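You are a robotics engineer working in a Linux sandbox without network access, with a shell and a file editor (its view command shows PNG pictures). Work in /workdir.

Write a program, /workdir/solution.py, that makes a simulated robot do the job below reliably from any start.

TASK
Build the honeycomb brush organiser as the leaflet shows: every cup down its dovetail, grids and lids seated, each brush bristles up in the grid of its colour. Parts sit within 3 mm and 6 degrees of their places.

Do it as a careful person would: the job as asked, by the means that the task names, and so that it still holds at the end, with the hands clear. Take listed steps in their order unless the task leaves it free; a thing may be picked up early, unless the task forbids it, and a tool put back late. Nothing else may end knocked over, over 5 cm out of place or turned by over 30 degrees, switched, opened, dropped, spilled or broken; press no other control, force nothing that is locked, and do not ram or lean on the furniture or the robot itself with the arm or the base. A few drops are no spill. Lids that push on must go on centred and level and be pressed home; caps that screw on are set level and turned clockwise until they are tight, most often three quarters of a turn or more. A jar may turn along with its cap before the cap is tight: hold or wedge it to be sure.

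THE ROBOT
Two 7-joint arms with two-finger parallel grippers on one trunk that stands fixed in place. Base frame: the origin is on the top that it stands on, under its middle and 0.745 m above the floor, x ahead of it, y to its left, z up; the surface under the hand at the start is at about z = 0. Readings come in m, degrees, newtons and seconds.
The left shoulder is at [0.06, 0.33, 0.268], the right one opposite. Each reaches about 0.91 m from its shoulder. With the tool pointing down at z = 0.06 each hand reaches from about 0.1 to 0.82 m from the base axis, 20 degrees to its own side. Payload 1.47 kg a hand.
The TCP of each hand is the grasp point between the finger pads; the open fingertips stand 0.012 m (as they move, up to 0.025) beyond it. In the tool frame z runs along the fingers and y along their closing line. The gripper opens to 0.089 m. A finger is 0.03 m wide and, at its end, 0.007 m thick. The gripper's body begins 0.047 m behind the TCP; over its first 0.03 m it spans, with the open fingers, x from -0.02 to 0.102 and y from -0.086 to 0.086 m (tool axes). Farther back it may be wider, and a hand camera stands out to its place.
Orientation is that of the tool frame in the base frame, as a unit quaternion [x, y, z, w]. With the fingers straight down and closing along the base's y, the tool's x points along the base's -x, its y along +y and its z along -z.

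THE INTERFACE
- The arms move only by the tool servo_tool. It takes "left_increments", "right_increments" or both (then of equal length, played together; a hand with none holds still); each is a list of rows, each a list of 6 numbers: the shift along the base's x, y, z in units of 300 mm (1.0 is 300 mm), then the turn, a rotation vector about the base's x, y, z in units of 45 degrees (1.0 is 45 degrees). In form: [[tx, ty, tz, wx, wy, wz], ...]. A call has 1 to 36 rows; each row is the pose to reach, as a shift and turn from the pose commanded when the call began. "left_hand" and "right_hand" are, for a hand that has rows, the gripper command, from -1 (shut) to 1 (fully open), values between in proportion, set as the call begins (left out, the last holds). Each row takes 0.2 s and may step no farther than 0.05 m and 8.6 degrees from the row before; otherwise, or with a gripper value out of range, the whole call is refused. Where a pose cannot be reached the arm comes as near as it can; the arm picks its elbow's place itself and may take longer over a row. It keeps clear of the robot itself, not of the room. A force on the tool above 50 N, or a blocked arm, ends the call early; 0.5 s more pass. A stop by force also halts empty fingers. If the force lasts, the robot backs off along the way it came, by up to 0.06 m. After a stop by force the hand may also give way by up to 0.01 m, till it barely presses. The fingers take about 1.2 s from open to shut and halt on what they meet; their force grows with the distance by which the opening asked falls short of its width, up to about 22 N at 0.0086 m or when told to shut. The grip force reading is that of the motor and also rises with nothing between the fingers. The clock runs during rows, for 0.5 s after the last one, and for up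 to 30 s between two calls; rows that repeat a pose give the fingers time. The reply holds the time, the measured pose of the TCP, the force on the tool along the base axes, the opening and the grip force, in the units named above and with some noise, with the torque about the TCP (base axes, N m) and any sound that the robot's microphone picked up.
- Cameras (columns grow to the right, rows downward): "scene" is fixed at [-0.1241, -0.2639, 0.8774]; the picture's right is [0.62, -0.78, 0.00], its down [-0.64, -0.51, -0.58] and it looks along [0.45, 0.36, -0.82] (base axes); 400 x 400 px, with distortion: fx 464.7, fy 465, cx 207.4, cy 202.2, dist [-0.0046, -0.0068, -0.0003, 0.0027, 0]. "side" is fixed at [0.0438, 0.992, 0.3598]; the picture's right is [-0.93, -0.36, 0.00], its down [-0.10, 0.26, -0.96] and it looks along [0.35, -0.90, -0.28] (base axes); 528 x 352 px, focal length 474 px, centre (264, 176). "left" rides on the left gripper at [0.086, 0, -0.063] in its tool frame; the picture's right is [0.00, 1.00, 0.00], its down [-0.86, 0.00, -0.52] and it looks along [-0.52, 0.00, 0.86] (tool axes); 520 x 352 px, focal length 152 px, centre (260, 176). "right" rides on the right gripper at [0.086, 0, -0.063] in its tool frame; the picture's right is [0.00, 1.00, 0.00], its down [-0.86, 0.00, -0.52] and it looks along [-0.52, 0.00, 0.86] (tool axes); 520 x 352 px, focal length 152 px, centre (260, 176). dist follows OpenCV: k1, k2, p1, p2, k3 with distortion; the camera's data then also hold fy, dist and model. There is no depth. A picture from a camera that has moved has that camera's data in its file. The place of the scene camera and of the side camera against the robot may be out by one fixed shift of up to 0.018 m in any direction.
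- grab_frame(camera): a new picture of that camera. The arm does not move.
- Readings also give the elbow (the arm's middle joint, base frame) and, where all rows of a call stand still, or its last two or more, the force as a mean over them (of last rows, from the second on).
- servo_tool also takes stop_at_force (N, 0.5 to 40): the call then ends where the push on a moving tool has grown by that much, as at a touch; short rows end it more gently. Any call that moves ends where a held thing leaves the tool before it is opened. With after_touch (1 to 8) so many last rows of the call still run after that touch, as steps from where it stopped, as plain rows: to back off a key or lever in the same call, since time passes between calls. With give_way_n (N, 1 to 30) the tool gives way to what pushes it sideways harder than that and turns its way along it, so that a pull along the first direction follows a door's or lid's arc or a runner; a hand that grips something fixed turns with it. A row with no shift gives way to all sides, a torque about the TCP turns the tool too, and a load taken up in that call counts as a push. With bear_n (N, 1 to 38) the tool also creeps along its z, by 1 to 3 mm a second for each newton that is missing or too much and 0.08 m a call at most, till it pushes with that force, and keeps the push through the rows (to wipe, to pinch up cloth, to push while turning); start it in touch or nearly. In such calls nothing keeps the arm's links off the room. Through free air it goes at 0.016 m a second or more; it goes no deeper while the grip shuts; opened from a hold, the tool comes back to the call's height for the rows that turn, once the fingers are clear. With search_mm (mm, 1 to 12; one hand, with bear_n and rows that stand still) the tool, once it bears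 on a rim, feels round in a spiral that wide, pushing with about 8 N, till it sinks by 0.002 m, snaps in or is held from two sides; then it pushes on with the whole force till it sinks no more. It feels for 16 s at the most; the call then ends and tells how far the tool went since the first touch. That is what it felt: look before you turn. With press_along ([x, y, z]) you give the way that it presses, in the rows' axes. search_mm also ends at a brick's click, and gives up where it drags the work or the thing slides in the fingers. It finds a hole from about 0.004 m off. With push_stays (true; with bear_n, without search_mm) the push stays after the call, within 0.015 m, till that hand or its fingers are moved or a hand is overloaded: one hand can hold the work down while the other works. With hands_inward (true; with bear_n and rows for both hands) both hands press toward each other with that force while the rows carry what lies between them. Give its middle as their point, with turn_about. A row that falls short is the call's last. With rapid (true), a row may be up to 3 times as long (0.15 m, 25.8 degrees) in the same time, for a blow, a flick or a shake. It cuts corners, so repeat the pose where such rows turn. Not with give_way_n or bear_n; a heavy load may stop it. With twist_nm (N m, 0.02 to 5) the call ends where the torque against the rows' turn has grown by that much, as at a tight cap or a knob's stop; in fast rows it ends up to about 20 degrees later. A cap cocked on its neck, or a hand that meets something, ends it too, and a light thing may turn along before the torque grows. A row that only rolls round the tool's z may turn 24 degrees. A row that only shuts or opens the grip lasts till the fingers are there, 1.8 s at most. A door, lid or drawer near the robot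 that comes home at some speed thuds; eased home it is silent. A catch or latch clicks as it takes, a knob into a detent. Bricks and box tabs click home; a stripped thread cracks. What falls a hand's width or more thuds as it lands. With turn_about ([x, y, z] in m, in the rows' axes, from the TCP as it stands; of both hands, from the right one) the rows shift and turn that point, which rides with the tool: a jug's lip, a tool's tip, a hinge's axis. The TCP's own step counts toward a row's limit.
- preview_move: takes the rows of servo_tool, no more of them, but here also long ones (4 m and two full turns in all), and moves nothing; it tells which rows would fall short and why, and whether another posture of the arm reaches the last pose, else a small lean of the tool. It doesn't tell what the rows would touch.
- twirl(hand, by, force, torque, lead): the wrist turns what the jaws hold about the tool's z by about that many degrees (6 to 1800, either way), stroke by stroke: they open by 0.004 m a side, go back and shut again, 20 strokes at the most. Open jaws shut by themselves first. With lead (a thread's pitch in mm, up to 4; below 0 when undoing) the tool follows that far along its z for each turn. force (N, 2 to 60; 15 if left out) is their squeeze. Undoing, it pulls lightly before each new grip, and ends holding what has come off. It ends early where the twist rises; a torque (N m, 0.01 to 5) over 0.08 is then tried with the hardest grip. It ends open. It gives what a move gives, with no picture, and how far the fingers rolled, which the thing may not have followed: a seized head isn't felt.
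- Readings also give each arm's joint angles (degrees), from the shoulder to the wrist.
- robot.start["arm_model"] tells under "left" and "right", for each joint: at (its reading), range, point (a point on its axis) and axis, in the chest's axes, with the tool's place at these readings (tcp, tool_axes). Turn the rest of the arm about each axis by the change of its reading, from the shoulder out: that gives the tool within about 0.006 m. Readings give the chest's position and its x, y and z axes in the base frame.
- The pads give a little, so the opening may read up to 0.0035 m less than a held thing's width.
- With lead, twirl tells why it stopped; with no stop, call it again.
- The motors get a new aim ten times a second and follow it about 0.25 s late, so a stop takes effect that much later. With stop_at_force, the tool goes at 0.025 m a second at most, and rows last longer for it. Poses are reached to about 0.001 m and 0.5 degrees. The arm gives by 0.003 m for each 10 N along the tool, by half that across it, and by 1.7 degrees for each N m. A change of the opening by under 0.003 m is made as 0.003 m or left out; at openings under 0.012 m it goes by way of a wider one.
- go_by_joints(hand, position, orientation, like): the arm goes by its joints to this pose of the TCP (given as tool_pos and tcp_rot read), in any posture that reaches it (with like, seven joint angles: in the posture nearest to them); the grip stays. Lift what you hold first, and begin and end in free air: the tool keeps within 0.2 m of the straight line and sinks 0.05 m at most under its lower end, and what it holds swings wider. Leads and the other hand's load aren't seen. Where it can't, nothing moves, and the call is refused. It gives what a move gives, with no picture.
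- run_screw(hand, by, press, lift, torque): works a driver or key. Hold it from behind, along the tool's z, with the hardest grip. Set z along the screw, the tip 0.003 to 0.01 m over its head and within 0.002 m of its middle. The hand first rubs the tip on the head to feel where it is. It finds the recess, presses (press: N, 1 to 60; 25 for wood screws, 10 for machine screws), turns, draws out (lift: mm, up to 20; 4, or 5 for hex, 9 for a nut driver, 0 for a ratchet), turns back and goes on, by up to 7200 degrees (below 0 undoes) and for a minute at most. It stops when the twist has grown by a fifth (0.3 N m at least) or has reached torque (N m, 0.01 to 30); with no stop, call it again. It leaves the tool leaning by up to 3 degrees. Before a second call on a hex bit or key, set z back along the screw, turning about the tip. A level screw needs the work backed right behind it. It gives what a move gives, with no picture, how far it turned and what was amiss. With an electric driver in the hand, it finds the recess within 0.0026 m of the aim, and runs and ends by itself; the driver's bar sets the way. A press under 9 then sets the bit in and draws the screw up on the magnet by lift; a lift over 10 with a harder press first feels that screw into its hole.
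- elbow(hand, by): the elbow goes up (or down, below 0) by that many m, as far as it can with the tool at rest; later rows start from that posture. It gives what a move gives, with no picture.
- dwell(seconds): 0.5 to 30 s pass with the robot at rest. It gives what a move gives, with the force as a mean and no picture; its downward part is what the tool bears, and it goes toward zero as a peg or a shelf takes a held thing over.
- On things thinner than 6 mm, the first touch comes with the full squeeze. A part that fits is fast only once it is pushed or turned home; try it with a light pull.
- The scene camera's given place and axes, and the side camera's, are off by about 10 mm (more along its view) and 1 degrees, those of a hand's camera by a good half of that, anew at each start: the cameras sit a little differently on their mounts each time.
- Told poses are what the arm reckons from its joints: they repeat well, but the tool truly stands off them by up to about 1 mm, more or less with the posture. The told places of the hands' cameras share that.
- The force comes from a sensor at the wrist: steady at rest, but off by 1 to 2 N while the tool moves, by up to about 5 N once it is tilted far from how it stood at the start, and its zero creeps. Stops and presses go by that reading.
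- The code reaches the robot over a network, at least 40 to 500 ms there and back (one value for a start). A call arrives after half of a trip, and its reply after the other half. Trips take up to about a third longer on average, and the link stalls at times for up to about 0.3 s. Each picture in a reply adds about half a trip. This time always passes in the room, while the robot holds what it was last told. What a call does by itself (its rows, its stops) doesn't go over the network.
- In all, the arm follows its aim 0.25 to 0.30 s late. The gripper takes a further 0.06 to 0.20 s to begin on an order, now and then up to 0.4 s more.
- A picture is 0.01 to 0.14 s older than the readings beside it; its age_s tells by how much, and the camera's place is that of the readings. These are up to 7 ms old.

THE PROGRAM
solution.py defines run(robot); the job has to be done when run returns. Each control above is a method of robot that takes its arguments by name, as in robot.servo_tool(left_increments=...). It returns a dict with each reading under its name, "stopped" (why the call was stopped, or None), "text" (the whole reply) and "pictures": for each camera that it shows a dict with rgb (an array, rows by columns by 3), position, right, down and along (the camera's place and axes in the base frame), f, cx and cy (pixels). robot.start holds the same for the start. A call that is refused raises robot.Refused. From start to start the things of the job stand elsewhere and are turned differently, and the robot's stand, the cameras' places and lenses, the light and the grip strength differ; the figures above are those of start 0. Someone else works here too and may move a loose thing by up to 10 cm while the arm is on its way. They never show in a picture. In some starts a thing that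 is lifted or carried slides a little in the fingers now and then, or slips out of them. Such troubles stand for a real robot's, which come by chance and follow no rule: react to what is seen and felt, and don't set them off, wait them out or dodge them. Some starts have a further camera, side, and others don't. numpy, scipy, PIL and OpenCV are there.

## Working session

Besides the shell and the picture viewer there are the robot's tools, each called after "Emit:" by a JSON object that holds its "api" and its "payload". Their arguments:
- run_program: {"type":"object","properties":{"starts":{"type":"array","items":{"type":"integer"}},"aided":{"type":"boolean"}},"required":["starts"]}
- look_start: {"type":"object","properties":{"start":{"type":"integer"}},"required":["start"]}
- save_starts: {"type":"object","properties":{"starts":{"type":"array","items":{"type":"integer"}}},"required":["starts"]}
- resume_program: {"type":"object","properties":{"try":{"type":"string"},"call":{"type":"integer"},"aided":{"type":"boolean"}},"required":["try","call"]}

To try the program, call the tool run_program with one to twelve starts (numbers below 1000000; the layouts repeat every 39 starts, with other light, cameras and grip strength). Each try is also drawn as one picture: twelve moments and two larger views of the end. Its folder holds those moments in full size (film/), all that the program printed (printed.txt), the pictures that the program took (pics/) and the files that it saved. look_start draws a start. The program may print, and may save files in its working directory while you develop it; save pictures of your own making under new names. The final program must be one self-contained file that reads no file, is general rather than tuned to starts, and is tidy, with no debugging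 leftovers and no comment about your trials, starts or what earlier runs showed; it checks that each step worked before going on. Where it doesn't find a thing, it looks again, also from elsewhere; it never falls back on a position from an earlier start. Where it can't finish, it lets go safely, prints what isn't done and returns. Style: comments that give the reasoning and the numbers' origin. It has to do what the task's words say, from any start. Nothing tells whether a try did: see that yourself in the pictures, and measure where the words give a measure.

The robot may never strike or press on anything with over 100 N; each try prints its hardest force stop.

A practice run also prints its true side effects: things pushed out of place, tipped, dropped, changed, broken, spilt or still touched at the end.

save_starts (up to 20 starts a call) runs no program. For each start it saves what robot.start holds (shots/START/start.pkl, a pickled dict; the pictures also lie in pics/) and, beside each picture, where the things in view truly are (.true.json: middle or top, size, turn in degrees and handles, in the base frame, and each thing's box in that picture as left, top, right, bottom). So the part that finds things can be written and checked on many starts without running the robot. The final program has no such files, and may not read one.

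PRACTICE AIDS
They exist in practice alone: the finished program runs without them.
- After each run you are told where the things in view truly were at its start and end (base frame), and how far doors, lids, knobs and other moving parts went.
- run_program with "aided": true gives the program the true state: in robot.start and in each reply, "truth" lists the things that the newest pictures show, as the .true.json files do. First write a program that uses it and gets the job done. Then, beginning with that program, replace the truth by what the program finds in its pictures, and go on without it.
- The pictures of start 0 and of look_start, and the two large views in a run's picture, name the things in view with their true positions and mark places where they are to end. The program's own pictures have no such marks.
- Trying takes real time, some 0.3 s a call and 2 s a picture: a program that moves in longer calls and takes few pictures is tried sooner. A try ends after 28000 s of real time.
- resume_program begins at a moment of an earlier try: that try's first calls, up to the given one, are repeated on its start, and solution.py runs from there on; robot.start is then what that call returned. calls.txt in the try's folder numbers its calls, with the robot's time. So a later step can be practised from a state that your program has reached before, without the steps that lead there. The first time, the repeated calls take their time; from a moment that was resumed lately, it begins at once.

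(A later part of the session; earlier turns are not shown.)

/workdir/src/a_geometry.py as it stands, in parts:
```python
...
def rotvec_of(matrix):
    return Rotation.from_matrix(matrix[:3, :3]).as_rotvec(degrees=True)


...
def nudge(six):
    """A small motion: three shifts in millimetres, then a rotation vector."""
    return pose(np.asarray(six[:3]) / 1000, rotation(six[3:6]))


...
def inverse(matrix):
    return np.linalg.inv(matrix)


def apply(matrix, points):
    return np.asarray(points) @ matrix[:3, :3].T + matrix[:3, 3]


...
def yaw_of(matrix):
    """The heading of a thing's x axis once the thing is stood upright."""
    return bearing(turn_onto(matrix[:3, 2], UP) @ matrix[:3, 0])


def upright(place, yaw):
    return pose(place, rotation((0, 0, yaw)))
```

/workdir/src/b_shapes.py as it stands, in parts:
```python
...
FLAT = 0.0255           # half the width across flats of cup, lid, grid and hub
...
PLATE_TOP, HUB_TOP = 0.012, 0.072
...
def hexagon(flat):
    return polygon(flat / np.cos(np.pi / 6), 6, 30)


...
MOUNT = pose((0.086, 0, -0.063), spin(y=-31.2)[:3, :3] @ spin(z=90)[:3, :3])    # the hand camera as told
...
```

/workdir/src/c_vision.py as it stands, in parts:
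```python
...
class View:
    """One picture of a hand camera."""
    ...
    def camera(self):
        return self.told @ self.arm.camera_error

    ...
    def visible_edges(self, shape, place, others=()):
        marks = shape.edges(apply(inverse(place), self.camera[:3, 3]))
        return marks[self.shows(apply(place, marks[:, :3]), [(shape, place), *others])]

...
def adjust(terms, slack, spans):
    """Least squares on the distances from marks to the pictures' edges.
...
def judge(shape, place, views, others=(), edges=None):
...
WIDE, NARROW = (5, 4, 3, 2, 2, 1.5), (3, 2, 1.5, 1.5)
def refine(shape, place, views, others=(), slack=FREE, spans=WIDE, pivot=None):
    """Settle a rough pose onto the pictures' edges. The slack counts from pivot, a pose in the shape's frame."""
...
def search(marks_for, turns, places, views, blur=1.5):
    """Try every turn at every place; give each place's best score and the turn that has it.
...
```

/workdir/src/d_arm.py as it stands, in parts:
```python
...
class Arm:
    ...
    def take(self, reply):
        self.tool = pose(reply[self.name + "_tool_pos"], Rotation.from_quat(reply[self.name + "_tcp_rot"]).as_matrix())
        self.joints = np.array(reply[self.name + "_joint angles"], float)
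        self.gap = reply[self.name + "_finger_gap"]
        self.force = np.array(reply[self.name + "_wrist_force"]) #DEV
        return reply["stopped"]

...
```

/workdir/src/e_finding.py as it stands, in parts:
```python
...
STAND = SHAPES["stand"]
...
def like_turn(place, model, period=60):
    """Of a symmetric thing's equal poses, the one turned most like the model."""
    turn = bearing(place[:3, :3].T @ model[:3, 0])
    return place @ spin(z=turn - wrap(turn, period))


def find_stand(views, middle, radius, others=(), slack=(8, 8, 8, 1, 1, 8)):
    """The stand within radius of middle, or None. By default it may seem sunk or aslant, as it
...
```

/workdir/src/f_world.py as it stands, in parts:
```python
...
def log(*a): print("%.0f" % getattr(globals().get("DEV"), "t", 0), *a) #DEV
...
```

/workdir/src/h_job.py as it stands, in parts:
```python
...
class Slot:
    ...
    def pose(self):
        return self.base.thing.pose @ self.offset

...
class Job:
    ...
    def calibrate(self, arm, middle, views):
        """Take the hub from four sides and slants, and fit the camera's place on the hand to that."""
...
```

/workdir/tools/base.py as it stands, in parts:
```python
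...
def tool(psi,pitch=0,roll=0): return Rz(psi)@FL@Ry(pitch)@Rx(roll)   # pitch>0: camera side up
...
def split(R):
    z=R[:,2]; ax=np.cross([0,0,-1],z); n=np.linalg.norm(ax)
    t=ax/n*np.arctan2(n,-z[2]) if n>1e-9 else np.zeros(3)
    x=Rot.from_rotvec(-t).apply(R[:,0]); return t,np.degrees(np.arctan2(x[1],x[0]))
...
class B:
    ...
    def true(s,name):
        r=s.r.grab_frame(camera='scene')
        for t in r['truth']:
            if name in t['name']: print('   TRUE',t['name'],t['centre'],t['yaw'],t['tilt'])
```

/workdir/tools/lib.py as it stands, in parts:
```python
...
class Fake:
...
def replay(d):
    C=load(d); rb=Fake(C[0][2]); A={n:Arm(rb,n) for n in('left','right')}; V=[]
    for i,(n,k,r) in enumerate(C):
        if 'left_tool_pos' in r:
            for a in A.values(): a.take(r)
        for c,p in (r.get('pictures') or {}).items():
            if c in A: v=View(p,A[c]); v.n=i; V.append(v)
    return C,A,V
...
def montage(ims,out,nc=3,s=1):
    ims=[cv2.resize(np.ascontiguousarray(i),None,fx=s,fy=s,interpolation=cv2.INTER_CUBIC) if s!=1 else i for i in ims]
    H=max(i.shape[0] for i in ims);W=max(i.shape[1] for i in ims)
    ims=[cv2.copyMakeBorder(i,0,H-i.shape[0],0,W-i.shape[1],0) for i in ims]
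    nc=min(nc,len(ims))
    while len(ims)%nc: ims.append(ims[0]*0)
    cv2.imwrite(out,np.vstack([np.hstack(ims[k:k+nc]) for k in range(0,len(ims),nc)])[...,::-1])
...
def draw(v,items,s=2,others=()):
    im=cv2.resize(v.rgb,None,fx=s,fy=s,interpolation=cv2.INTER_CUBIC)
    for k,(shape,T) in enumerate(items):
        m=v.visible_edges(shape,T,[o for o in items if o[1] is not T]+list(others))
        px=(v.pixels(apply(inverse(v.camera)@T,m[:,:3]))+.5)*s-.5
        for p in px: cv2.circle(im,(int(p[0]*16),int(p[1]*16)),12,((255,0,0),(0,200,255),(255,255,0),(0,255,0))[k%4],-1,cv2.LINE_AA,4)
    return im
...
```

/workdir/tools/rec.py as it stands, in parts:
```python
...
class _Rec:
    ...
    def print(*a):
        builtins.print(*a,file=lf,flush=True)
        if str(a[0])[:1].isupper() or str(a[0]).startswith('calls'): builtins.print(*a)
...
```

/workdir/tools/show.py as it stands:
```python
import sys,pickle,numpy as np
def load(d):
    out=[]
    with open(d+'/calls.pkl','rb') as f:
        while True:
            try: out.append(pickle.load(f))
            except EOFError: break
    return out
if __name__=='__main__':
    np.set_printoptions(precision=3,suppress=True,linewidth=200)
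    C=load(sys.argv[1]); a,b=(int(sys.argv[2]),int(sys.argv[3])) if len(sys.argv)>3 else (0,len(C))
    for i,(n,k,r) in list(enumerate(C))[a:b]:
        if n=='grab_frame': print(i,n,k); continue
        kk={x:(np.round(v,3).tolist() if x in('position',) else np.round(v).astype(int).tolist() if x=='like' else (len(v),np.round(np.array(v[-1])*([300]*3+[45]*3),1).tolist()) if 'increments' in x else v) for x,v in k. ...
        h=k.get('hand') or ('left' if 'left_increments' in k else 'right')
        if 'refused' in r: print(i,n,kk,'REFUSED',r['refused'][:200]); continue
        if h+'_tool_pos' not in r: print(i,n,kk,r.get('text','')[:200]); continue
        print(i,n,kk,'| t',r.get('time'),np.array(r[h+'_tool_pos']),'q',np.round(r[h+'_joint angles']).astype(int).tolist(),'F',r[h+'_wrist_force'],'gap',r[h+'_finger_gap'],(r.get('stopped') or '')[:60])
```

```bash
cd /workdir && cat tools/lib.py && cat tools/rec.py && cat src/c_vision.py
```

```text
import sys,glob,pickle,json,numpy as np,os
sys.path.insert(0,'/workdir/tools')
np.set_printoptions(precision=3,suppress=True,linewidth=200)
from show import load
for _f in sorted(glob.glob('/workdir/src/*.py')):
    exec(compile(open(_f).read(),_f,'exec'),globals())
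class Fake:
    class Refused(Exception): pass
    def __init__(s,start): s.start=start
def replay(d):
    C=load(d); rb=Fake(C[0][2]); A={n:Arm(rb,n) for n in('left','right')}; V=[]
    for i,(n,k,r) in enumerate(C):
        if 'left_tool_pos' in r:
            for a in A.values(): a.take(r)
        for c,p in (r.get('pictures') or {}).items():
            if c in A: v=View(p,A[c]); v.n=i; V.append(v)
    return C,A,V
def ray(v,px):
    c=v.camera; return c[:3,3],c[:3,:3]@np.array([*((np.array(px)-v.centre)/v.focal),1])
def tri(obs):
    M=np.zeros((3,3));b=np.zeros(3)
    for o,d in obs:
        d=d/np.linalg.norm(d);P=np.eye(3)-np.outer(d,d);M+=P;b+=P@o
    return np.linalg.solve(M,b)
def montage(ims,out,nc=3,s=1):
    ims=[cv2.resize(np.ascontiguousarray(i),None,fx=s,fy=s,interpolation=cv2.INTER_CUBIC) if s!=1 else i for i in ims]
    H=max(i.shape[0] for i in ims);W=max(i.shape[1] for i in ims)
    ims=[cv2.copyMakeBorder(i,0,H-i.shape[0],0,W-i.shape[1],0) for i in ims]
    nc=min(nc,len(ims))
    while len(ims)%nc: ims.append(ims[0]*0)
    cv2.imwrite(out,np.vstack([np.hstack(ims[k:k+nc]) for k in range(0,len(ims),nc)])[...,::-1])
def truth(start):
    return start['truth']
def draw(v,items,s=2,others=()):
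    im=cv2.resize(v.rgb,None,fx=s,fy=s,interpolation=cv2.INTER_CUBIC)
    for k,(shape,T) in enumerate(items):
        m=v.visible_edges(shape,T,[o for o in items if o[1] is not T]+list(others))
        px=(v.pixels(apply(inverse(v.camera)@T,m[:,:3]))+.5)*s-.5
        for p in px: cv2.circle(im,(int(p[0]*16),int(p[1]*16)),12,((255,0,0),(0,200,255),(255,255,0),(0,255,0))[k%4],-1,cv2.LINE_AA,4)
    return im
def survey(s,d=None,verbose=False):
    C,A,V=replay(d or f'runs/006_start{s}')
    S=np.array([t for t in C[0][2]['truth'] if 'stand' in t['name']][0]['centre'])*[1,1,0]
    stand=None
    for a in A.values():
        sg=[]
        for v in V:
            if v.arm is a and np.linalg.norm((v.camera[:3,3]-S)[:2])<.2:
                f=find_stand([v],S,.02)
                if f: sg.append((v,f.pose))
        first=stand is None
        if first: stand=upright(np.mean([p[:3,3] for _,p in sg],0)*[1,1,0],yaw_of(sg[0][1]))
        f=calibrate(a,sg,stand,10 if first else .7)
        if verbose: print(s,a.name,len(sg),'sup %.2f'%f.support,(f.pose[:3,3]-S)*1000,a.camera_error[:3,3]*1000,rotvec_of(a.camera_error))
        if first: stand=f.pose
    return C,A,V,stand
NAMES={'tall':'tall','medium':'medium','low':'low','lid':'lid','black brush grid':'black grid','purple brush grid':'purple grid','black eye':'black brush','purple cheek':'purple brush','stand':'stand'}
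def kind_of(t): return [v for k,v in NAMES.items() if k in t['name']][0]
def compare(W,tr,verbose=True):
    bad=0
    for t in tr:
        k=kind_of(t); c=[th for th in W.of_kind(k)]
        if not c: print('   MISSING',k); bad+=1; continue
        def cen(th): return apply(th.pose,(.003 if k in CUPS else 0,0,th.shape.middle[2]))
        th=min(c,key=lambda th:np.linalg.norm(cen(th)-t['centre'])); e=(cen(th)-t['centre'])*1000
        per={'lid':60,'stand':60}.get(k,120 if 'grid' in k else 360)
        dy=wrap(bearing(th.pose[:3,0])-t['yaw']-(180 if k in CUPS else 0),per) if k not in BRUSHES else 0
        flag=np.linalg.norm(e)>2.5 or abs(dy)>4 or abs(tilt_of(th.pose)-t['tilt'])>3
        bad+=flag
        if flag or verbose: print('  ','!!' if flag else '  ',k,e.round(1),'yaw %.0f tilt %.0f/%d'%(dy,tilt_of(th.pose),t['tilt']),th.votes.round(0) if k in CUPS else '')
    return bad
def resurvey(d,upto=None):
    """calibrated views of a job's run"""
    C,A,V=replay(d); S=np.array([t for t in C[0][2]['truth'] if 'stand' in t['name']][0]['centre'])*[1,1,0] if 'truth' in C[0][2] else None
    import re
    for l in open(d+('/log.txt' if os.path.exists(d+'/log.txt') else '/printed.txt')):
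        m=re.search(r'calibrated (\w+) .*\((.*) y(.*) t0\) d\((.*)\|(.*)\)',l)
        if m:
            A[m[1]].camera_error=nudge([*map(float,m[4].split()),*map(float,m[5].split())])
            if m[1]=='left': stand=like_turn(upright([*map(float,m[2].split())],float(m[3])),spin(z=-90))
    t=0
    for i,(n,k,r) in enumerate(C):
        t=r.get('time',t)
        for v in V:
            if v.n==i: v.t=t
    return C,A,[v for v in V if v.n>0],stand
def job_at(d,t):
    """the job's state at the last picture before time t"""
    C=load(d); J=Job(Fake(C[0][2])); last=None
    for n,k,r in C:
        if r.get('time',0)>t: break
        if 'left_tool_pos' in r:
            for a in J.arms: a.take(r); a.aim=a.tool
        if 'snap' in r: last=(k['camera'],r['snap']); [a for a in J.arms if a.name==k['camera']][0].camera_error=r['snap']['err']
    name,s=last; W=J.world; J.busy=arm=[a for a in J.arms if a.name==name][0]
    for k,p,b in s['things']:
        th=W.add(k,p); th.built=b; th.votes-=30; th.votes[0,0]=0
        if k=='stand': W.stand=th
    J.steps=leaflet_steps(W.stand)
    for sl in J.slots():
        if sl.base.thing:
            c=[th for th in W.of_kind(sl.kind) if th.built and not th.slot and np.linalg.norm((th.pose-sl.pose)[:3,3])<.007]
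            if c: sl.seat(c[0])
    if s['held']:
        arm.held=W.add(s['held'],arm.tool@inverse(s['grasp'])); g=min(GRASPS[s['held']],key=lambda g:np.abs(g.tool-s['grasp']).sum())
        arm.grasp=copy.copy(g); arm.grasp.tool,arm.grasp.taken=s['grasp'],s['taken']
    W.place_rack(); W.wall=0.744
    return J
def why(P,arm,thing,place,grasp,gap,space,over):
    tool=place@grasp.tool; backed=tool@shift(z=-grasp.stand_off)
    if lowest(tool, grasp.width) < np.clip(apply(place, thing.shape.skin)[:, 2].min(), 0, BOARD_TOP): return 'low'
    room=min(space.round_hand(s,gap,.007) for s in [tool, between(tool, backed, 0.5), backed, lifted(tool, 0.02), lifted(tool, 0.05), lifted(backed, 0.04)])
    poses=[tool, backed, P.above(tool, gap, space, load_of(thing, grasp)), P.above(lifted(backed, 0.04), gap, space)]
    o=[]
    for j in arm.postures(poses[0],over):
        ch=[arm.solve(g,j) for g in poses]
        o.append('j%d:'%j[2]+'/'.join('lim' if not arm.allows(l) else 'str' if l[3]<=42 else '%.0f'%(1000*P.body_slack(arm,l,gap,space)) for l in ch))
    return 'room %.1f %s'%(room*1000,' '.join(o))


# ---- development only: record every call ----
import pickle as _pk, time as _tm, traceback as _tb
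_NAMES={'tall':'tall','medium':'medium','low':'low','lid':'lid','black brush grid':'black grid','purple brush grid':'purple grid','black eye':'black brush','purple cheek':'purple brush','stand':'stand'}
def _kind(t): return ([v for k,v in _NAMES.items() if k in t['name']]+[None])[0]
def _centre(kind,place): return apply(place,(.0031 if kind in CUPS else 0,0,SHAPES[kind].middle[2]))
class _Rec:
    def __init__(s,robot):
        s._r=robot; s.start=robot.start; s.Refused=robot.Refused; s.f=open('calls.pkl','wb'); s.n=0; s.t=0; s.truth=None; s.last={}; s.views=[]
        _pk.dump(('start',{},dict(robot.start,pictures={c:dict(p) for c,p in robot.start['pictures'].items()})),s.f)
    def truly(s,thing):
        c=[t for t in s.truth or () if _kind(t)==thing.kind]
        if not c: return ''
        m=_centre(thing.kind,thing.pose); t=min(c,key=lambda t:np.linalg.norm(m-t['centre']))
        e=JOB.busy.tool[:3,:3].T@(np.array(t['centre'])-m)*1000
        return 'TRUE(%.1f %.1f %.1f t%d/%.1f)'%(*e,t['tilt'],tilt_of(thing.pose))
    def __getattr__(s,name):
        def call(**k):
            try: r=getattr(s._r,name)(**k)
            except s.Refused as e:
                _pk.dump((name,k,{'refused':str(e)}),s.f); s.f.flush(); print('   REFUSED',name,str(e)[:300]); raise
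            s.n+=1; s.t=r.get('time',s.t); s.truth=r.get('truth',s.truth); extra={}
            if name=='grab_frame':
                a=[a for a in JOB.arms if a.name==k['camera']][0]
                extra['snap']=dict(held=a.held and a.held.kind,grasp=a.held and a.grasp.tool.copy(),taken=a.held and a.grasp.taken.copy(),err=a.camera_error.copy(),
                    things=[(t.kind,t.pose.copy(),bool(t.slot)) for t in JOB.world.things if t is not a.held and t.kind!='rack'])
                if s.truth: s.views=s.views[-3:]+[s.truth]
            _pk.dump((name,k,dict(r,pictures={c:dict(p) for c,p in (r.get('pictures') or {}).items()},**extra)),s.f); s.f.flush()
            if r.get('stopped') and 'as much as was asked' not in r['stopped']: print('   STOP',s.n,name,r['stopped'][:200])
            for l in r.get('text','').split('\n'):
                if 'sound' in l or 'heard' in l or 'thud' in l: print('   SOUND',s.n,l[:200])
            return r
        return call
    def verdict(s):
        T={(t['name'],tuple(t['centre'])):t for tr in s.views for t in tr}.values()
        st=[t for t in T if _kind(t)=='stand']
        if not st or not JOB.world.stand: return
        P=like_turn(upright(np.array(st[-1]['centre'])*(1,1,0),st[-1]['yaw']),JOB.world.stand.pose); out=[]
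        def nominal(slot): return P if slot.base is None else nominal(slot.base)@slot.offset
        for slot in JOB.slots():
            N=nominal(slot); m=_centre(slot.kind,N); c=[t for t in T if _kind(t)==slot.kind]
            if not c: out.append(slot.kind+'?'); continue
            t=min(c,key=lambda t:np.linalg.norm(m-t['centre'])); e=(t['centre']-m)*1000
            dy=0 if slot.kind in BRUSHES else wrap(t['yaw']-yaw_of(N)-180*(slot.kind in CUPS),slot.period)
            out.append('%s %.1f,%.0f t%d y%.0f'%(''.join(w[0] for w in slot.kind.split()) if ' ' in slot.kind else slot.kind[:2],np.hypot(*e[:2]),e[2],t['tilt'],dy))
        print('VERDICT',' | '.join(out))
_run=run
def run(robot):
    t=_tm.time(); c=_tm.process_time(); rec=_Rec(robot)
    global DEV, print; DEV=rec
    import builtins; lf=open('log.txt','w')
    def print(*a):
        builtins.print(*a,file=lf,flush=True)
        if str(a[0])[:1].isupper() or str(a[0]).startswith('calls'): builtins.print(*a)
    try: _run(rec); rec.verdict()
    except SystemError: print('DEV ABORT')
    except Exception: print('CRASH',_tb.format_exc())
    finally: print('calls',rec.n,'sim',rec.t,'real',round(_tm.time()-t),'cpu',round(_tm.process_time()-c))


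# ----------------------------------------------------------------------------
# Vision: a thing is found by laying its shape over the edges in the pictures.
# ----------------------------------------------------------------------------
# Colours against the table's white, in logarithms so that shade changes only the last trait:
# the range of hue (0 is red, 90 blue), of its strength, and of lightness.
ANY = (-180, 180)
PALETTE = {"pink": ((-35, 18), (0.13, 2), ANY), "tan": ((-75, -45), (0.1, 0.42), ANY),
           "green": ((-168, -95), (0.08, 2), ANY), "purple": ((15, 80), (0.18, 2), ANY),
           "copper": ((-66, -35), (0.3, 2), ANY), "warm": ((-75, -25), (0.12, 2), ANY),
           "white": (ANY, (0, 0.1), (-0.85, 2)), "dark grey": (ANY, (0, 0.2), (-4, -0.35)),
           "black": (ANY, (0, 0.35), (-4, -0.8))}


def with_even_blur(rgb):
    """A picture smoothed against grain, or sharpened, to a blur of 0.75 pixels; lenses range from 0.3 to 1.1.

    Its own blur shows in how much a further one flattens its strongest edges.
    """
    rgb = np.float32(rgb)
    fine, coarse = (np.hypot(*np.gradient(cv2.GaussianBlur(rgb.mean(axis=2), (0, 0), blur))) for blur in (0.5, 1.5))
    crest = (coarse >= np.percentile(coarse, 98)) & (coarse >= 0.97 * ndimage.maximum_filter(coarse, 3))
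    ratio = max(1.3, np.median(ndimage.maximum_filter(fine, 3)[crest] / (coarse[crest] + 1e-6)))
    excess = max(0, (1.5 ** 2 - (0.5 * ratio) ** 2) / (ratio ** 2 - 1)) - 0.75 ** 2
    soft = cv2.GaussianBlur(rgb, (0, 0), np.sqrt(abs(excess)) + 1e-3)
    return soft if excess < 0 else np.maximum(2 * rgb - soft, 0)


class View:
    """One picture of a hand camera."""

    def __init__(self, picture, arm):
        axes = np.array([picture["right"], picture["down"], picture["along"]]).T
        self.told = pose(picture["position"], Rotation.from_matrix(axes).as_matrix())
        self.tool = self.told @ inverse(MOUNT)
        self.arm, self.hand = arm, hand_shape(arm.gap)
        self.rgb = np.ascontiguousarray(picture["rgb"], np.uint8)
        self.focal = float(picture["f"])
        self.centre = np.array([picture["cx"], picture["cy"]]) - 0.5   # pixel middles lie on whole numbers
        self.size = np.array(self.rgb.shape[1::-1])
        self.fields, self.blur = {}, None

    @property
    def camera(self):
        return self.told @ self.arm.camera_error

    @property
    def tones(self):
        """The picture for finding edges; the root makes those in shade count like those in light."""
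        return self.cached("tones", lambda: 16 * np.sqrt(with_even_blur(self.rgb) + 8))

    def cached(self, key, make):
        if key not in self.fields:
            self.fields[key] = make()
        return self.fields[key]

    def pixels(self, points):
        """Where points, given in the camera's frame, lie in the picture."""
        return points[..., :2] / np.maximum(points[..., 2:], 1e-3) * self.focal + self.centre

    def shows(self, points, others=()):
        """Which points of the room are in the picture, hidden neither by the hand nor by others."""
        camera = self.camera
        local = apply(inverse(camera), points)
        spots = self.pixels(local)
        clear = (local[:, 2] > 0.02) & np.all((spots > 3) & (spots < self.size - 4), axis=1)
        for shape, place in [(self.hand, self.tool), *others]:
            if not clear.any():
                break
            back = inverse(place)
            eye, ends = apply(back, camera[:3, 3]), apply(back, points[clear])
            rays = ends - eye
            share = np.clip(rays @ (shape.middle - eye) / (rays * rays).sum(axis=1), 0, 1)
            if np.linalg.norm(eye + rays * share[:, None] - shape.middle, axis=1).min() < shape.reach:
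                clear[clear] = ~shape.hides(eye, ends)
        return clear

    def tones_at(self, points):
        spots = self.pixels(apply(inverse(self.camera), points))
        return cv2.remap(self.tones, np.float32(spots[None]), None, cv2.INTER_LINEAR, borderMode=cv2.BORDER_REPLICATE)[0]

    def visible_edges(self, shape, place, others=()):
        marks = shape.edges(apply(inverse(place), self.camera[:3, 3]))
        return marks[self.shows(apply(place, marks[:, :3]), [(shape, place), *others])]

    def match(self, marks, to_camera, span):
        """Look across each mark, span pixels either way, for the picture's edge.

        Gives the edge's offset, how clear it is (0 to 1), the mark's weight, and how the
        offset changes with the twelve numbers of to_camera.
        """
        points = apply(to_camera, marks[:, :3])
        spots = self.pixels(points)
        along = self.pixels(points + marks[:, 3:6] @ to_camera[:3, :3].T * 1e-3) - spots
        scale = np.linalg.norm(along, axis=1) + 1e-9
        along /= scale[:, None]
        across = along[:, ::-1] * (1, -1)
        steps = np.arange(-span - 1, span + 1.01, 0.5)
        line = spots[:, None] + across[:, None] * steps[:, None]
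        profile = sum(cv2.remap(self.tones, (line + k * along[:, None]).astype(np.float32), None, cv2.INTER_CUBIC,
                                borderMode=cv2.BORDER_REPLICATE) for k in (-1, 0, 1)) / 3
        slope = np.linalg.norm(profile[:, 2:] - profile[:, :-2], axis=2)
        before, here, after = slope[:, :-2], slope[:, 1:-1], slope[:, 2:]
        offsets = steps[2:-2] + 0.25 * (after - before) / np.maximum(2 * here - before - after, 1e-6)
        # Grain alone gives slopes of about 2 a pixel; an edge counts half at 6.
        clarity = ((here >= before) & (here > after)) * here ** 2 / (here ** 2 + 6.0 ** 2)
        best = np.arange(len(marks)), (clarity * np.exp(-2 * (steps[2:-2] / span) ** 2)).argmax(axis=1)
        depth = np.maximum(points[:, 2:], 1e-3)
        rate = np.hstack([across, -(across * points[:, :2]).sum(axis=1, keepdims=True) / depth]) * self.focal / depth
        rate = rate[:, :, None] * np.hstack([marks[:, :3], np.ones((len(marks), 1))])[:, None]
        # Marks are about 4 mm apart: those that crowd closer than 3 pixels share their weight.
        weight = marks[:, 6] * np.minimum(1, scale * 4 / 3)
        return np.where(clarity[best] > 0, offsets[best], 0), clarity[best], weight, rate.reshape(-1, 12)

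    def edge_field(self, blur):
        """Edge directions, as doubled angles so that dark to light equals light to dark, spread by blur."""
        def make():
            dx, dy = (cv2.Sobel(self.tones, cv2.CV_32F, *order, scale=1 / 8) for order in ((1, 0), (0, 1)))
            power = (dx * dx + dy * dy).sum(axis=2) + 6.0 ** 2
            field = np.dstack([(dy * dy - dx * dx).sum(axis=2) / power, -2 * (dx * dy).sum(axis=2) / power])
            field = cv2.GaussianBlur(field * self.open_part()[..., None], (0, 0), blur)
            return np.dstack([field, self.open_part()])
        if blur != self.blur:       # at 2 MB apiece, only the last one asked for is kept
            self.fields["edges"], self.blur = make(), blur
        return self.fields["edges"]

    def open_part(self):
        """1 where the picture shows the room and 0 where it shows the hand."""
        def make():
            spots = np.dstack(np.meshgrid(np.arange(1.5, self.size[0], 4), np.arange(1.5, self.size[1], 4)))
            rays = np.dstack([(spots - self.centre) / self.focal, np.ones(spots.shape[:2])]).reshape(-1, 3)
            lens = MOUNT @ self.arm.camera_error
            hidden = self.hand.hides(lens[:3, 3], apply(lens, rays)).reshape(spots.shape[:2])
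            hidden = ndimage.binary_dilation(hidden)
            return cv2.resize(np.uint8(~hidden), tuple(self.size), interpolation=cv2.INTER_NEAREST)
        return self.cached("open", make)

    def colours(self):
        """For each pixel, one bit for each colour of the palette that it has; -1 on the hand."""
        def classify():
            pixels = self.rgb[self.open_part() > 0][::7].astype(np.float32) + 1
            grey = pixels[pixels.max(axis=1) < 1.3 * pixels.min(axis=1)]
            grey = grey if len(grey) > 100 else pixels
            level = grey.sum(axis=1)
            white = np.median(grey[level >= np.percentile(level, 60)], axis=0)     # the table
            red, green, blue = cv2.split(np.log(cv2.GaussianBlur(self.rgb / white, (0, 0), 0.7) + 0.03))
            traits = (np.degrees(np.arctan2(blue - green, red - green)), np.hypot(blue - green, red - green),
                      (red + green + blue) / 3)
            bits = sum(np.all([(low <= trait) & (trait <= high) for trait, (low, high) in zip(traits, bounds)], axis=0) * 2 ** k
                       for k, bounds in enumerate(PALETTE.values()))
            return np.int16(np.where(self.open_part(), bits, -1))
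        return self.cached("colours", classify)

    def colour_votes(self, points, colour):
        """At points of the room: 1 where the picture has the colour, -1 where it has not, 0 on the hand or outside."""
        back = np.float32(inverse(self.camera))
        x, y, z = back[:3, :3] @ np.asarray(points, np.float32).reshape(-1, 3).T + back[:3, 3:]
        scale = self.focal / np.maximum(z, 1e-3)
        column, row = (np.int32(np.rint(offset * scale + centre)) for offset, centre in zip((x, y), np.float32(self.centre)))
        within = (column >= 0) & (column < self.size[0]) & (row >= 0) & (row < self.size[1])
        bits = self.colours()[row * within, column * within]
        votes = 2 * (bits >> list(PALETTE).index(colour) & 1) - 1
        return (votes * (within & (bits >= 0))).reshape(np.shape(points)[:-1])

    def nearness(self, points):
        """How much this view counts at the points: less and less beyond 0.2 m."""
        rays = np.float32(points - self.camera[:3, 3])
        return np.minimum(1, 0.2 ** 2 / np.einsum("...i,...i", rays, rays)) ** 1.5


class Fit:
    """How a shape lies over the pictures: its pose, the share of its visible edges that the
    pictures bear out, and how much of it was visible (in marks)."""

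    def __init__(self, place, support, seen):
        self.pose, self.support, self.seen = place, support, seen


def adjust(terms, slack, spans):
    """Least squares on the distances from marks to the pictures' edges.

    terms: (view, marks, function from the unknowns to the marks' frame in the camera's)
    slack: how far each unknown is expected to lie from 0
    spans: how many pixels far to look for edges, round by round
    """
    unknowns, steps = np.zeros(len(slack)), np.eye(len(slack)) * 0.01
    prior = np.diag(0.5 / np.square(slack))     # edges are good to about 0.7 pixels, as neighbours err alike
    terms = [term for term in terms if len(term[1])]
    for span in spans if terms else ():
        rows = []
        for view, marks, frame in terms:
            now = frame(unknowns)
            offset, clarity, weight, rate = view.match(marks, now, span)
            change = np.array([(frame(unknowns + step) - now)[:3].ravel() for step in steps]).T / 0.01
            rows.append(np.column_stack([offset, clarity * weight, rate @ change]))
        rows = np.vstack(rows)
        offset, weight, jacobian, move = rows[:, 0], rows[:, 1], rows[:, 2:], np.zeros(len(slack))
        for _ in range(4):
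            robust = weight / (1 + ((offset - jacobian @ move) / (0.25 * span)) ** 2)
            move = np.linalg.solve(jacobian.T @ (jacobian * robust[:, None]) + prior,
                                   jacobian.T @ (robust * offset) - prior @ unknowns)
        unknowns = unknowns + move
    return unknowns


def judge(shape, place, views, others=(), edges=None):
    borne = seen = 0.0
    for view in views:
        marks = view.visible_edges(shape, place, others) if edges is None else edges(view)
        if len(marks):
            offset, clarity, weight, _ = view.match(marks, inverse(view.camera) @ place, 2)
            borne += (weight * clarity * np.exp(-(offset / 0.8) ** 2)).sum()
            seen += weight.sum()
    return Fit(place, borne / max(seen, 1e-6), seen)


# Slack in millimetres and degrees along and about a thing's own axes.
FREE = (8, 8, 8, 10, 10, 10)
ON_TABLE = (8, 8, 0.01, 0.01, 0.01, 8)
WIDE, NARROW = (5, 4, 3, 2, 2, 1.5), (3, 2, 1.5, 1.5)


def refine(shape, place, views, others=(), slack=FREE, spans=WIDE, pivot=None):
    """Settle a rough pose onto the pictures' edges. The slack counts from pivot, a pose in the shape's frame."""
    pivot = shift(*shape.middle) if pivot is None else pivot
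    start, back = place @ pivot, inverse(pivot)
    terms = [(view, view.visible_edges(shape, place, others),
              lambda x, first=inverse(view.camera) @ start: first @ nudge(x) @ back) for view in views]
    return judge(shape, start @ nudge(adjust(terms, slack, spans)) @ back, views, others)


def sweep(view, marks, places, blur):
    """Lay marks, already turned, at many places of the room: the same marks at all, or its own at each.

    Gives for each place the agreement with the picture's edges and the weight of the marks in sight.
    """
    back, marks = np.float32(inverse(view.camera)), np.float32(marks)
    points, along = (marks[..., k:k + 3] @ back[:3, :3].T for k in (0, 3))
    origins = apply(back, np.float32(places))
    x, y, z = (origins[:, k, None] + points[..., k] for k in range(3))
    z = np.maximum(z, 1e-3)
    x, y = x / z, y / z
    dx, dy = along[..., 0] - x * along[..., 2], along[..., 1] - y * along[..., 2]
    centre = np.float32(view.centre)
    found = cv2.remap(view.edge_field(blur), x * view.focal + centre[0], y * view.focal + centre[1], cv2.INTER_LINEAR)
    agreement = (found[..., 0] * (dx * dx - dy * dy) + found[..., 1] * 2 * dx * dy) / (dx * dx + dy * dy + 1e-6)
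    return (agreement * marks[..., 6]).sum(axis=1), (found[..., 2] * marks[..., 6]).sum(axis=1)


def search(marks_for, turns, places, views, blur=1.5):
    """Try every turn at every place; give each place's best score and the turn that has it.

    marks_for(view, turn) gives the marks to try, about the point that is to lie at the place.
    Views count the more the nearer they are and the more of the marks they show.
    """
    scores = np.zeros((len(turns), len(places)), np.float32)
    nearness = [view.nearness(places) for view in views]
    for row, turn in zip(scores, turns):
        total = np.full(len(places), 2.0, np.float32)     # keeps a few stray marks from scoring high
        for view, near in zip(views, nearness):
            marks = marks_for(view, turn)
            if len(marks) and near.max() > 0.05:
                marks = np.hstack([marks[:, :3] @ turn.T, marks[:, 3:6] @ turn.T, marks[:, 6:]])
                agreement, weight = sweep(view, marks, places, blur)
                row += agreement * near
                total += weight * near
        row /= total
    return scores.max(axis=0), scores.argmax(axis=0)


def lattice(low, high, step):
    axes = [np.linspace(a, b, int(round((b - a) / step)) + 1) for a, b in zip(low, high)]
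    return np.array(np.meshgrid(*axes)).reshape(3, -1).T


def peaks(scores, places, apart, most):
    """Indices of the best places that lie at least apart from each other."""
    scores, found = scores.copy(), []
    while len(found) < most and scores.max(initial=0) > 0:
        found.append(scores.argmax())
        scores[np.linalg.norm(places - places[found[-1]], axis=1) < apart] = 0
    return found
```

```bash
cd /workdir && cat > /tmp/cal.py <<'EOF'
from lib import *
d='runs/033_start477127'
C,A,V=replay(d)
tr=[]
for f in glob.glob('shots/477127/pics/*.true.json'):
    j=json.load(open(f)); j=j if isinstance(j,list) else j.get('things',j)
    tr+=[t for t in j if 'stand' in t['name']]
print(tr[0])
S=np.array(tr[0]['centre'])*[1,1,0]
a=A['left']
sg=[]
for v in V[:16]:
    if v.arm is a and v.n>0 and np.linalg.norm((v.camera[:3,3]-S)[:2])<.2:
        f=find_stand([v],S,.025)
        print(v.n, v.camera[:3,3], f and (round(f.support,2), round(f.seen), f.pose[:3,3]*1000, yaw_of(f.pose)))
        if f: sg.append((v,f.pose))
st=upright(np.median([p[:3,3] for _,p in sg],0)*[1,1,0],yaw_of(sg[-1][1]))
f=calibrate(a,sg,st,10)
print('sup %.2f'%f.support,(f.pose[:3,3]-S)*1000,yaw_of(f.pose),a.camera_error[:3,3]*1000,rotvec_of(a.camera_error))
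for v,_ in sg: 
    g=refine(STAND,f.pose,[v],(),(8,8,8,1,1,8)); print(v.n,'%.2f'%judge(STAND,f.pose,[v]).support,'%.2f'%g.support,(g.pose[:3,3]-f.pose[:3,3])*1000)
montage([draw(v,[(STAND,f.pose)],s=2)[100:604,220:820] for v,_ in sg],'/tmp/cal.png',3)
EOF
./py /tmp/cal.py; grep -n "held\|hub " runs/033_start477127/log.txt | awk 'NR<=120' | grep held | cut -c1-100 | head -70
```

```text
{'name': 'honeycomb stand', 'centre': [0.353, 0.209, 0.036], 'size': [0.18, 0.18, 0.072], 'yaw': 2.0, 'tilt': 0, 'foot_top_z': [0.0, 0.072], 'box': [221, 160, 296, 215]}
4 [0.409 0.097 0.299] (np.float64(0.79), 84, array([352.892, 197.86 , -11.528]), np.float64(2.2827225830264797))
6 [0.248 0.177 0.299] (np.float64(0.72), 76, array([350.893, 200.616, -14.37 ]), np.float64(2.401262531833107))
8 [0.41  0.256 0.299] (np.float64(0.79), 96, array([355.457, 201.142, -11.699]), np.float64(2.440663731188927))
10 [0.251 0.336 0.299] (np.float64(0.74), 100, array([355.418, 202.209, -11.152]), np.float64(2.2350063769420774))
20 [0.353 0.223 0.288] (np.float64(0.73), 93, array([347.862, 215.26 , -13.868]), np.float64(2.5326164286667416))
22 [0.424 0.222 0.229] None
24 [0.379 0.154 0.273] (np.float64(0.81), 92, array([359.641, 207.43 , -14.312]), np.float64(2.5365678644446197))
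26 [0.282 0.146 0.228] None
sup 0.76 [0.193 0.033 0.   ] 2.561937540221336 [  4.331  10.012 -12.086] [-0.324  0.153 -0.045]
4 0.78 0.79 [-0.519  0.809 -1.641]
6 0.71 0.73 [ 0.909  0.726 -1.371]
8 0.77 0.78 [-0.74   0.074 -0.437]
10 0.76 0.76 [ 0.713 -0.887 -1.366]
20 0.73 0.74 [0.369 0.252 0.413]
24 0.80 0.81 [ 0.016  0.567 -0.112]
43:141 held tall d(-4.7 0.3 -0.4|0.2 -0.9 -0.2) 
46:144 held tall d(-4.5 0.2 -0.4|0.3 -0.8 -0.0) 
65:175 held tall d(-3.1 0.6 -1.8|-0.0 -0.4 -0.0) 
68:176 held tall d(0.1 0.1 -0.1|-0.0 0.0 -0.1) 
87:209 held medium d(-1.9 0.7 -3.0|0.1 -0.0 -0.3) 
90:211 held medium d(0.3 -0.1 -0.2|0.1 0.1 -0.2) 
110:244 held medium d(-2.8 0.7 -0.4|-0.1 0.7 0.2) 
113:246 held medium d(0.1 0.1 -0.3|-0.1 -0.3 0.0) 
130:275 held medium d(2.3 -0.8 -0.9|0.6 2.8 -0.3) 
133:277 held medium d(2.4 -0.8 -1.1|0.7 2.7 -0.3) 
151:305 held medium d(4.0 -0.7 -2.0|0.6 4.3 -0.4) 
154:307 held medium d(0.5 -0.2 -0.4|0.6 -0.1 0.1) 
173:338 held low d(-3.8 0.6 -0.3|0.3 -0.3 0.3) 
176:340 held low d(0.2 -0.0 -0.1|0.2 0.1 -0.0) 
193:367 held low d(0.5 -0.5 -0.6|0.5 1.4 -0.5) 
196:369 held low d(0.5 -0.4 -0.5|0.4 1.4 -0.5) 
213:396 held low d(0.6 -0.5 -0.8|0.6 2.4 -0.7) 
216:398 held low d(0.5 -0.5 -0.8|0.5 2.3 -0.7) 
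234:427 held low d(1.8 -0.8 -1.7|0.8 3.8 -0.5) 
237:429 held low d(0.2 -0.2 -0.3|0.3 0.0 -0.2) 
255:463 held low d(0.4 -0.0 -0.4|0.2 0.7 -0.3) 
269:488 held low d(-3.5 0.5 -1.9|0.3 -0.2 -0.1) 
272:490 held low d(0.2 -0.1 -0.1|0.2 0.2 -0.1) 
289:517 held low d(0.5 -0.2 -0.5|0.3 1.0 -0.2) 
292:519 held low d(-0.8 0.1 0.1|-0.0 -2.2 -0.1) 
295:520 held low d(-0.6 0.1 -0.0|-0.2 -2.0 0.1) 
312:548 held low d(-1.1 0.1 -0.1|-0.1 -2.0 -0.0) 
315:550 held low d(-0.8 0.2 -0.3|-0.1 -1.8 0.1) 
332:578 held low d(-1.1 0.1 -0.3|-0.0 -1.5 -0.0) 
335:580 held low d(-0.7 0.0 -0.4|-0.0 -1.1 -0.1) 
353:614 held low d(-1.3 -0.3 -0.7|0.2 -1.7 -0.1) 
366:640 held low d(-3.1 0.3 -0.4|0.1 -0.7 0.2) 
370:642 held low d(-5.3 0.8 -1.3|-0.1 -3.5 0.1) 
373:643 held low d(0.5 -0.2 -0.6|0.4 0.1 -0.1) 
392:678 held lid d(-4.3 0.7 -0.4|0.1 1.3 0.0) 
396:680 held lid d(0.2 0.1 -0.2|0.1 0.0 0.0) 
416:713 held purple grid d(-3.9 0.7 -0.4|0.0 1.3 -4.4) 
421:714 held purple grid d(-0.2 0.2 -0.2|0.1 -0.5 -1.4) 
426:716 held purple grid d(-0.2 0.2 -0.0|0.2 -0.5 -1.1) 
472:793 held black grid d(-5.7 0.8 -0.3|-0.1 -2.0 3.2) 
477:794 held black grid d(0.1 0.1 -0.1|0.1 0.1 0.1) 
503:   STOP 646 go_by_joints stopped (left hand): the held thing left the tool; the commanded pose i
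521:869 held lid d(-4.5 0.8 0.5|-0.1 1.7 -0.3) 
527:873 held lid d(-0.2 0.0 -0.3|-0.0 -0.8 0.2) 
532:875 held lid d(0.0 0.0 -0.1|0.0 -0.3 -0.1) 
560:921 held lid d(-4.5 0.7 1.0|-0.2 1.2 0.0) 
564:923 held lid d(-0.1 0.0 -0.1|-0.2 0.0 5.1) 
568:925 held lid d(-0.2 0.1 -0.1|-0.1 -0.2 5.3) 
575:930 held lid d(3.8 0.2 -1.1|0.4 11.1 6.0) 
581:934 held lid d(-0.2 0.1 0.1|-0.0 -0.3 1.1) 
586:936 held lid d(1.7 0.4 5.4|0.0 0.0 2.0) 
591:938 held lid d(0.1 -0.0 -0.0|0.1 0.1 -0.1) 
610:975 held purple brush d(-1.2 1.1 0.8|-0.1 -0.7 0.1) 
614:977 held purple brush d(-1.1 1.0 0.7|0.2 -0.6 -0.1) 
631:1016 held black brush d(-1.7 0.9 -1.5|-0.1 -0.3 0.1) 
636:1018 held black brush d(-1.0 1.1 -1.9|0.0 0.1 0.0) 
```

```bash
cd /workdir && cat > /tmp/cal2.py <<'EOF'
from lib import *
import re
def cal_all(arm, sightings, views, stand, stand_slack):
    slack = np.array([6, 6, 12, 0.7, 0.7, 0.7, stand_slack, stand_slack, stand_slack])
    corners = np.array([(*corner, z) for corner in hexagon(FLAT)[::2] for z in (PLATE_TOP, HUB_TOP)])
    seen = [apply(inverse(view.camera) @ like_turn(place, stand), corners) for view, place in sightings]
    def moved(x): return stand @ nudge((x[6], x[7], 0, 0, 0, x[8]))
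    def misfit(x):
        gaps = [apply(view.told @ nudge(x), points) - apply(moved(x), corners) for (view,_), points in zip(sightings, seen)]
        return np.concatenate([np.ravel(gaps) / 0.002, x / slack])
    rough = optimize.least_squares(misfit, np.zeros(9), loss="soft_l1").x
    for spans in (WIDE, NARROW):
        arm.camera_error = nudge(rough)
        terms = [(view, view.visible_edges(STAND, moved(rough)),
                  lambda x, told=view.told: inverse(told @ nudge(rough + x)) @ moved(rough + x)) for view in views]
        rough = rough + adjust(terms, slack, spans)
    arm.camera_error = nudge(rough)
    return judge(STAND, moved(rough), views)
def fmt(a): 
    e=MOUNT[:3,:3]@a.camera_error[:3,3]*1000
    return 'tool(%5.1f %5.1f %5.1f) rot(%5.2f %5.2f %5.2f)'%(*e,*rotvec_of(a.camera_error))
for d in sys.argv[1:]:
    L=open(d+'/log.txt').read().split('\n')
    cal=[l for l in L if 'calibrated' in l]
    m=re.search(r'\((\S+) (\S+) \S+ y',cal[0]); S=np.array([float(m[1]),float(m[2]),0])
    tend=int(cal[1].split()[0])+1
    C=[]
    for c in load(d):
        if c[2].get('time',0)>tend: break
        C.append(c)
    rb=Fake(C[0][2]); A={n:Arm(rb,n) for n in('left','right')}; V=[]
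    for i,(n,k,r) in enumerate(C):
        if 'left_tool_pos' in r:
            for a in A.values(): a.take(r)
        for c,p in (r.get('pictures') or {}).items():
            if c in A and i: V.append(View(p,A[c]))
    # first held measurement after each pick, by arm
    held={'left':[],'right':[]}; arm=None
    for l in L:
        m=re.search(r'PICK (\w+).*\) (left|right) grasp',l)
        if m: arm=m[2] if m[1] not in('purple','black') or 'grid' in l else None
        m=re.search(r'held \w+.* d\((\S+) (\S+) (\S+)\|',l)
        if m and arm: held[arm].append([float(m[1]),float(m[2]),float(m[3])]); arm=None
    stand=None
    for a in A.values():
        near=[v for v in V if v.arm is a and np.linalg.norm((v.camera[:3,3]-S)[:2])<.2]
        fits=[(v,find_stand([v],S,.025)) for v in near]
        sg=[(v,f.pose) for v,f in fits if f]
        first=stand is None
        st=upright(np.median([p[:3,3] for _,p in sg],0)*[1,1,0],yaw_of(sg[-1][1])) if first else stand
        f=calibrate(a,sg,st,10 if first else .7); o=fmt(a); a.camera_error=np.eye(4)
        g=cal_all(a,sg,near,st,10 if first else .7)
        if first: stand=g.pose
        print(d[5:].ljust(16),a.name[0],''.join('o' if f else '-' for v,f in fits).ljust(8),'%.2f'%f.support,o,'| %.2f'%g.support,fmt(a),'| held',np.median(held[a.name],0).round(1) if held[a.name] else '',len(held[a.name]),flush=True)
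EOF
time ./py /tmp/cal2.py runs/033_start* runs/031_start*
```

```text
033_start100896  l oooooooo 0.80 tool(  1.7   2.7   2.6) rot( 0.05 -0.33  0.68) | 0.80 tool(  1.7   2.7   2.6) rot( 0.05 -0.33  0.68) | held [-0.4  1.  -0. ] 12
033_start100896  r oooo     0.80 tool(  5.9   2.7 -13.3) rot( 0.22 -0.04  0.09) | 0.80 tool(  5.9   2.7 -13.3) rot( 0.22 -0.04  0.09) | held  0
033_start17627   l ooooooo  0.82 tool(  5.1   3.5  -8.8) rot( 0.31 -0.77 -0.56) | 0.82 tool(  5.1   3.5  -8.8) rot( 0.31 -0.77 -0.56) | held [-0.5  1.2  0. ] 11
033_start17627   r ooooo    0.69 tool( -5.6   2.9   0.2) rot( 0.31  0.39 -0.30) | 0.69 tool( -5.6   2.9   0.2) rot( 0.31  0.39 -0.30) | held [-4.   0.2  3.3] 1
033_start35069   l ooooooo  0.74 tool( -1.0  -3.4   2.1) rot( 0.34  0.82  0.03) | 0.74 tool( -1.0  -3.4   2.1) rot( 0.34  0.82  0.03) | held [-0.6  0.6 -0.2] 12
033_start35069   r oooooo   0.81 tool(  9.1   4.0 -11.5) rot( 0.29 -0.13  0.26) | 0.81 tool(  9.1   4.0 -11.5) rot( 0.29 -0.13  0.26) | held  0
033_start362148  l oooooooo 0.83 tool( -0.0   1.4  -6.4) rot( 0.56 -0.33 -0.21) | 0.83 tool( -0.0   1.4  -6.4) rot( 0.56 -0.33 -0.21) | held [-0.3  1.  -0.1] 12
033_start362148  r ooooo    0.70 tool( -7.2  -4.9   6.5) rot( 0.37 -0.23  0.44) | 0.70 tool( -7.2  -4.9   6.5) rot( 0.37 -0.23  0.44) | held  0
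033_start477127  l ooooo-o- 0.76 tool( -2.3   4.3 -15.5) rot(-0.32  0.15 -0.04) | 0.75 tool( -2.0   5.0 -15.5) rot(-0.40  0.02 -0.08) | held [-3.8  0.6 -0.4] 15
033_start477127  r ooooo    0.71 tool(  6.9  -2.4  -1.8) rot( 0.33  0.54 -0.46) | 0.71 tool(  6.9  -2.4  -1.8) rot( 0.33  0.54 -0.46) | held  0
033_start516377  l oooooo   0.72 tool( -6.3   4.2  -3.4) rot(-0.42 -0.37 -0.19) | 0.72 tool( -6.3   4.2  -3.4) rot(-0.42 -0.37 -0.19) | held [-1.   1.  -0.2] 10
033_start516377  r ooooo    0.79 tool( -1.1  -1.3  -4.3) rot(-0.20 -0.01  0.19) | 0.79 tool( -1.1  -1.3  -4.3) rot(-0.20 -0.01  0.19) | held [-1.3  0.  -0.4] 2
033_start628570  l oooooooo 0.78 tool(  6.5  -1.4  -8.9) rot( 0.23 -0.54  0.10) | 0.78 tool(  6.5  -1.4  -8.9) rot( 0.23 -0.54  0.10) | held [-0.5  1.2 -0.2] 12
033_start628570  r oooo     0.73 tool( -1.4  -2.9  -1.2) rot( 0.20 -0.29  0.09) | 0.73 tool( -1.4  -2.9  -1.2) rot( 0.20 -0.29  0.09) | held  0
033_start642588  l oooooooo 0.68 tool( -1.6   3.7  10.7) rot(-0.45  0.15 -0.27) | 0.68 tool( -1.6   3.7  10.7) rot(-0.45  0.15 -0.27) | held [-0.4  1.   0. ] 12
033_start642588  r oooo     0.80 tool( -0.7   2.6   5.7) rot(-0.54  0.23 -0.58) | 0.80 tool( -0.7   2.6   5.7) rot(-0.54  0.23 -0.58) | held  0
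033_start76313   l oooooooo 0.80 tool( -0.1  -0.2  -5.6) rot(-0.45  0.17 -0.39) | 0.80 tool( -0.1  -0.2  -5.6) rot(-0.45  0.17 -0.39) | held [-0.4  0.8  0.1] 12
033_start76313   r ooooo    0.67 tool( -0.5  -0.3 -15.1) rot( 1.07  0.34 -0.20) | 0.67 tool( -0.5  -0.3 -15.1) rot( 1.07  0.34 -0.20) | held  0
033_start777032  l oooooooo 0.83 tool( -2.2  -5.7  -4.6) rot( 0.39 -0.20  0.31) | 0.83 tool( -2.2  -5.7  -4.6) rot( 0.39 -0.20  0.31) | held [-0.   0.4 -0.4] 12
033_start777032  r ooooo    0.69 tool( -7.2   3.2  -1.0) rot( 0.04  0.10 -0.21) | 0.69 tool( -7.2   3.2  -1.0) rot( 0.04  0.10 -0.21) | held  0
031_start110     l oooooooo 0.80 tool( -1.6   6.6   1.0) rot( 0.18 -0.35 -0.18) | 0.80 tool( -1.6   6.6   1.0) rot( 0.18 -0.35 -0.18) | held [-0.2  1.3 -0.1] 12
031_start110     r oooo     0.75 tool( -8.2   3.5   3.2) rot(-0.00 -0.21 -0.44) | 0.75 tool( -8.2   3.5   3.2) rot(-0.00 -0.21 -0.44) | held  0
031_start121     l oooooo   0.82 tool(  8.2   3.3  -5.7) rot( 0.09  0.66 -0.15) | 0.82 tool(  8.2   3.3  -5.7) rot( 0.09  0.66 -0.15) | held [-0.3  0.8 -0.2] 12
031_start121     r ooooo    0.69 tool( -3.0  -2.2  -7.1) rot(-0.61  0.59  0.34) | 0.69 tool( -3.0  -2.2  -7.1) rot(-0.61  0.59  0.34) | held  0
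031_start126     l oooooo   0.66 tool( -4.3   3.5  -5.2) rot( 0.54  0.09  0.09) | 0.66 tool( -4.3   3.5  -5.2) rot( 0.54  0.09  0.09) | held [-1.2  0.5  0.2] 13
031_start126     r ooooo    0.81 tool( -8.7  -4.6   1.0) rot(-0.24  0.28  1.11) | 0.81 tool( -8.7  -4.6   1.0) rot(-0.24  0.28  1.11) | held  0
031_start128     l oooooooo 0.79 tool( -9.9  -1.3   6.8) rot(-0.34  0.37  0.43) | 0.79 tool( -9.9  -1.3   6.8) rot(-0.34  0.37  0.43) | held [-0.2  0.7 -0.2] 13
031_start128     r ooooo    0.80 tool(  0.8   6.5   6.8) rot(-0.31 -0.37  0.17) | 0.80 tool(  0.8   6.5   6.8) rot(-0.31 -0.37  0.17) | held  0
031_start139     l oooooooo 0.80 tool( -5.2  -3.3   2.6) rot(-0.22 -0.49 -0.02) | 0.80 tool( -5.2  -3.3   2.6) rot(-0.22 -0.49 -0.02) | held [0.1 0.9 0.1] 11
031_start139     r oooo     0.79 tool(  1.5  -1.3   3.5) rot( 0.08 -0.14  0.71) | 0.79 tool(  1.5  -1.3   3.5) rot( 0.08 -0.14  0.71) | held [-3.4  0.3 -0.4] 1
031_start142     l oooooooo 0.84 tool( -2.5   1.1  -7.6) rot( 0.73 -0.47  0.44) | 0.84 tool( -2.5   1.1  -7.6) rot( 0.73 -0.47  0.44) | held [-0.4  0.4 -0. ] 12
031_start142     r ooooo    0.82 tool( -1.3   2.0   0.6) rot( 0.30 -0.12  0.21) | 0.82 tool( -1.3   2.0   0.6) rot( 0.30 -0.12  0.21) | held  0
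031_start182     l oo-oooo  0.77 tool(  7.3  -6.0  -2.9) rot( 0.04  0.40  0.69) | 0.77 tool(  7.3  -6.0  -2.9) rot( 0.03  0.40  0.69) | held [-0.2  0.4 -0.2] 9
031_start182     r oooooo   0.79 tool( -8.5  -3.3  10.1) rot( 0.29 -0.08  0.06) | 0.79 tool( -8.5  -3.3  10.1) rot( 0.29 -0.08  0.06) | held [-1.   0.4  0.1] 3
031_start80      l oooooooo 0.80 tool( -0.7   2.9   2.4) rot( 0.32 -0.85  0.11) | 0.80 tool( -0.7   2.9   2.4) rot( 0.32 -0.85  0.11) | held [-0.1  0.9 -0.4] 12
031_start80      r ooooo    0.82 tool(  8.0  -0.2  -3.2) rot( 0.31 -0.38  0.21) | 0.82 tool(  8.0  -0.2  -3.2) rot( 0.31 -0.38  0.21) | held  0
031_start94      l oooooooo 0.70 tool( -1.7   0.6   3.2) rot( 0.58  0.49 -0.05) | 0.70 tool( -1.7   0.6   3.2) rot( 0.58  0.49 -0.05) | held [-0.6  1.  -0.1] 13
031_start94      r ooooo    0.65 tool(  0.7   1.0   5.8) rot( 0.19  0.12  0.29) | 0.65 tool(  0.7   1.0   5.8) rot( 0.19  0.12  0.29) | held  0
031_start98      l oooooooo 0.76 tool(  4.2   6.4  -8.6) rot(-0.07 -0.39  0.04) | 0.76 tool(  4.2   6.4  -8.6) rot(-0.07 -0.39  0.04) | held [-0.5  1.2  0.2] 12
031_start98      r ooooo    0.77 tool(  3.9  -3.8   2.0) rot(-0.65 -0.68 -0.21) | 0.77 tool(  3.9  -3.8   2.0) rot(-0.65 -0.68 -0.21) | held  0
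real	0m25.528s
user	0m23.121s
sys	0m1.995s
```

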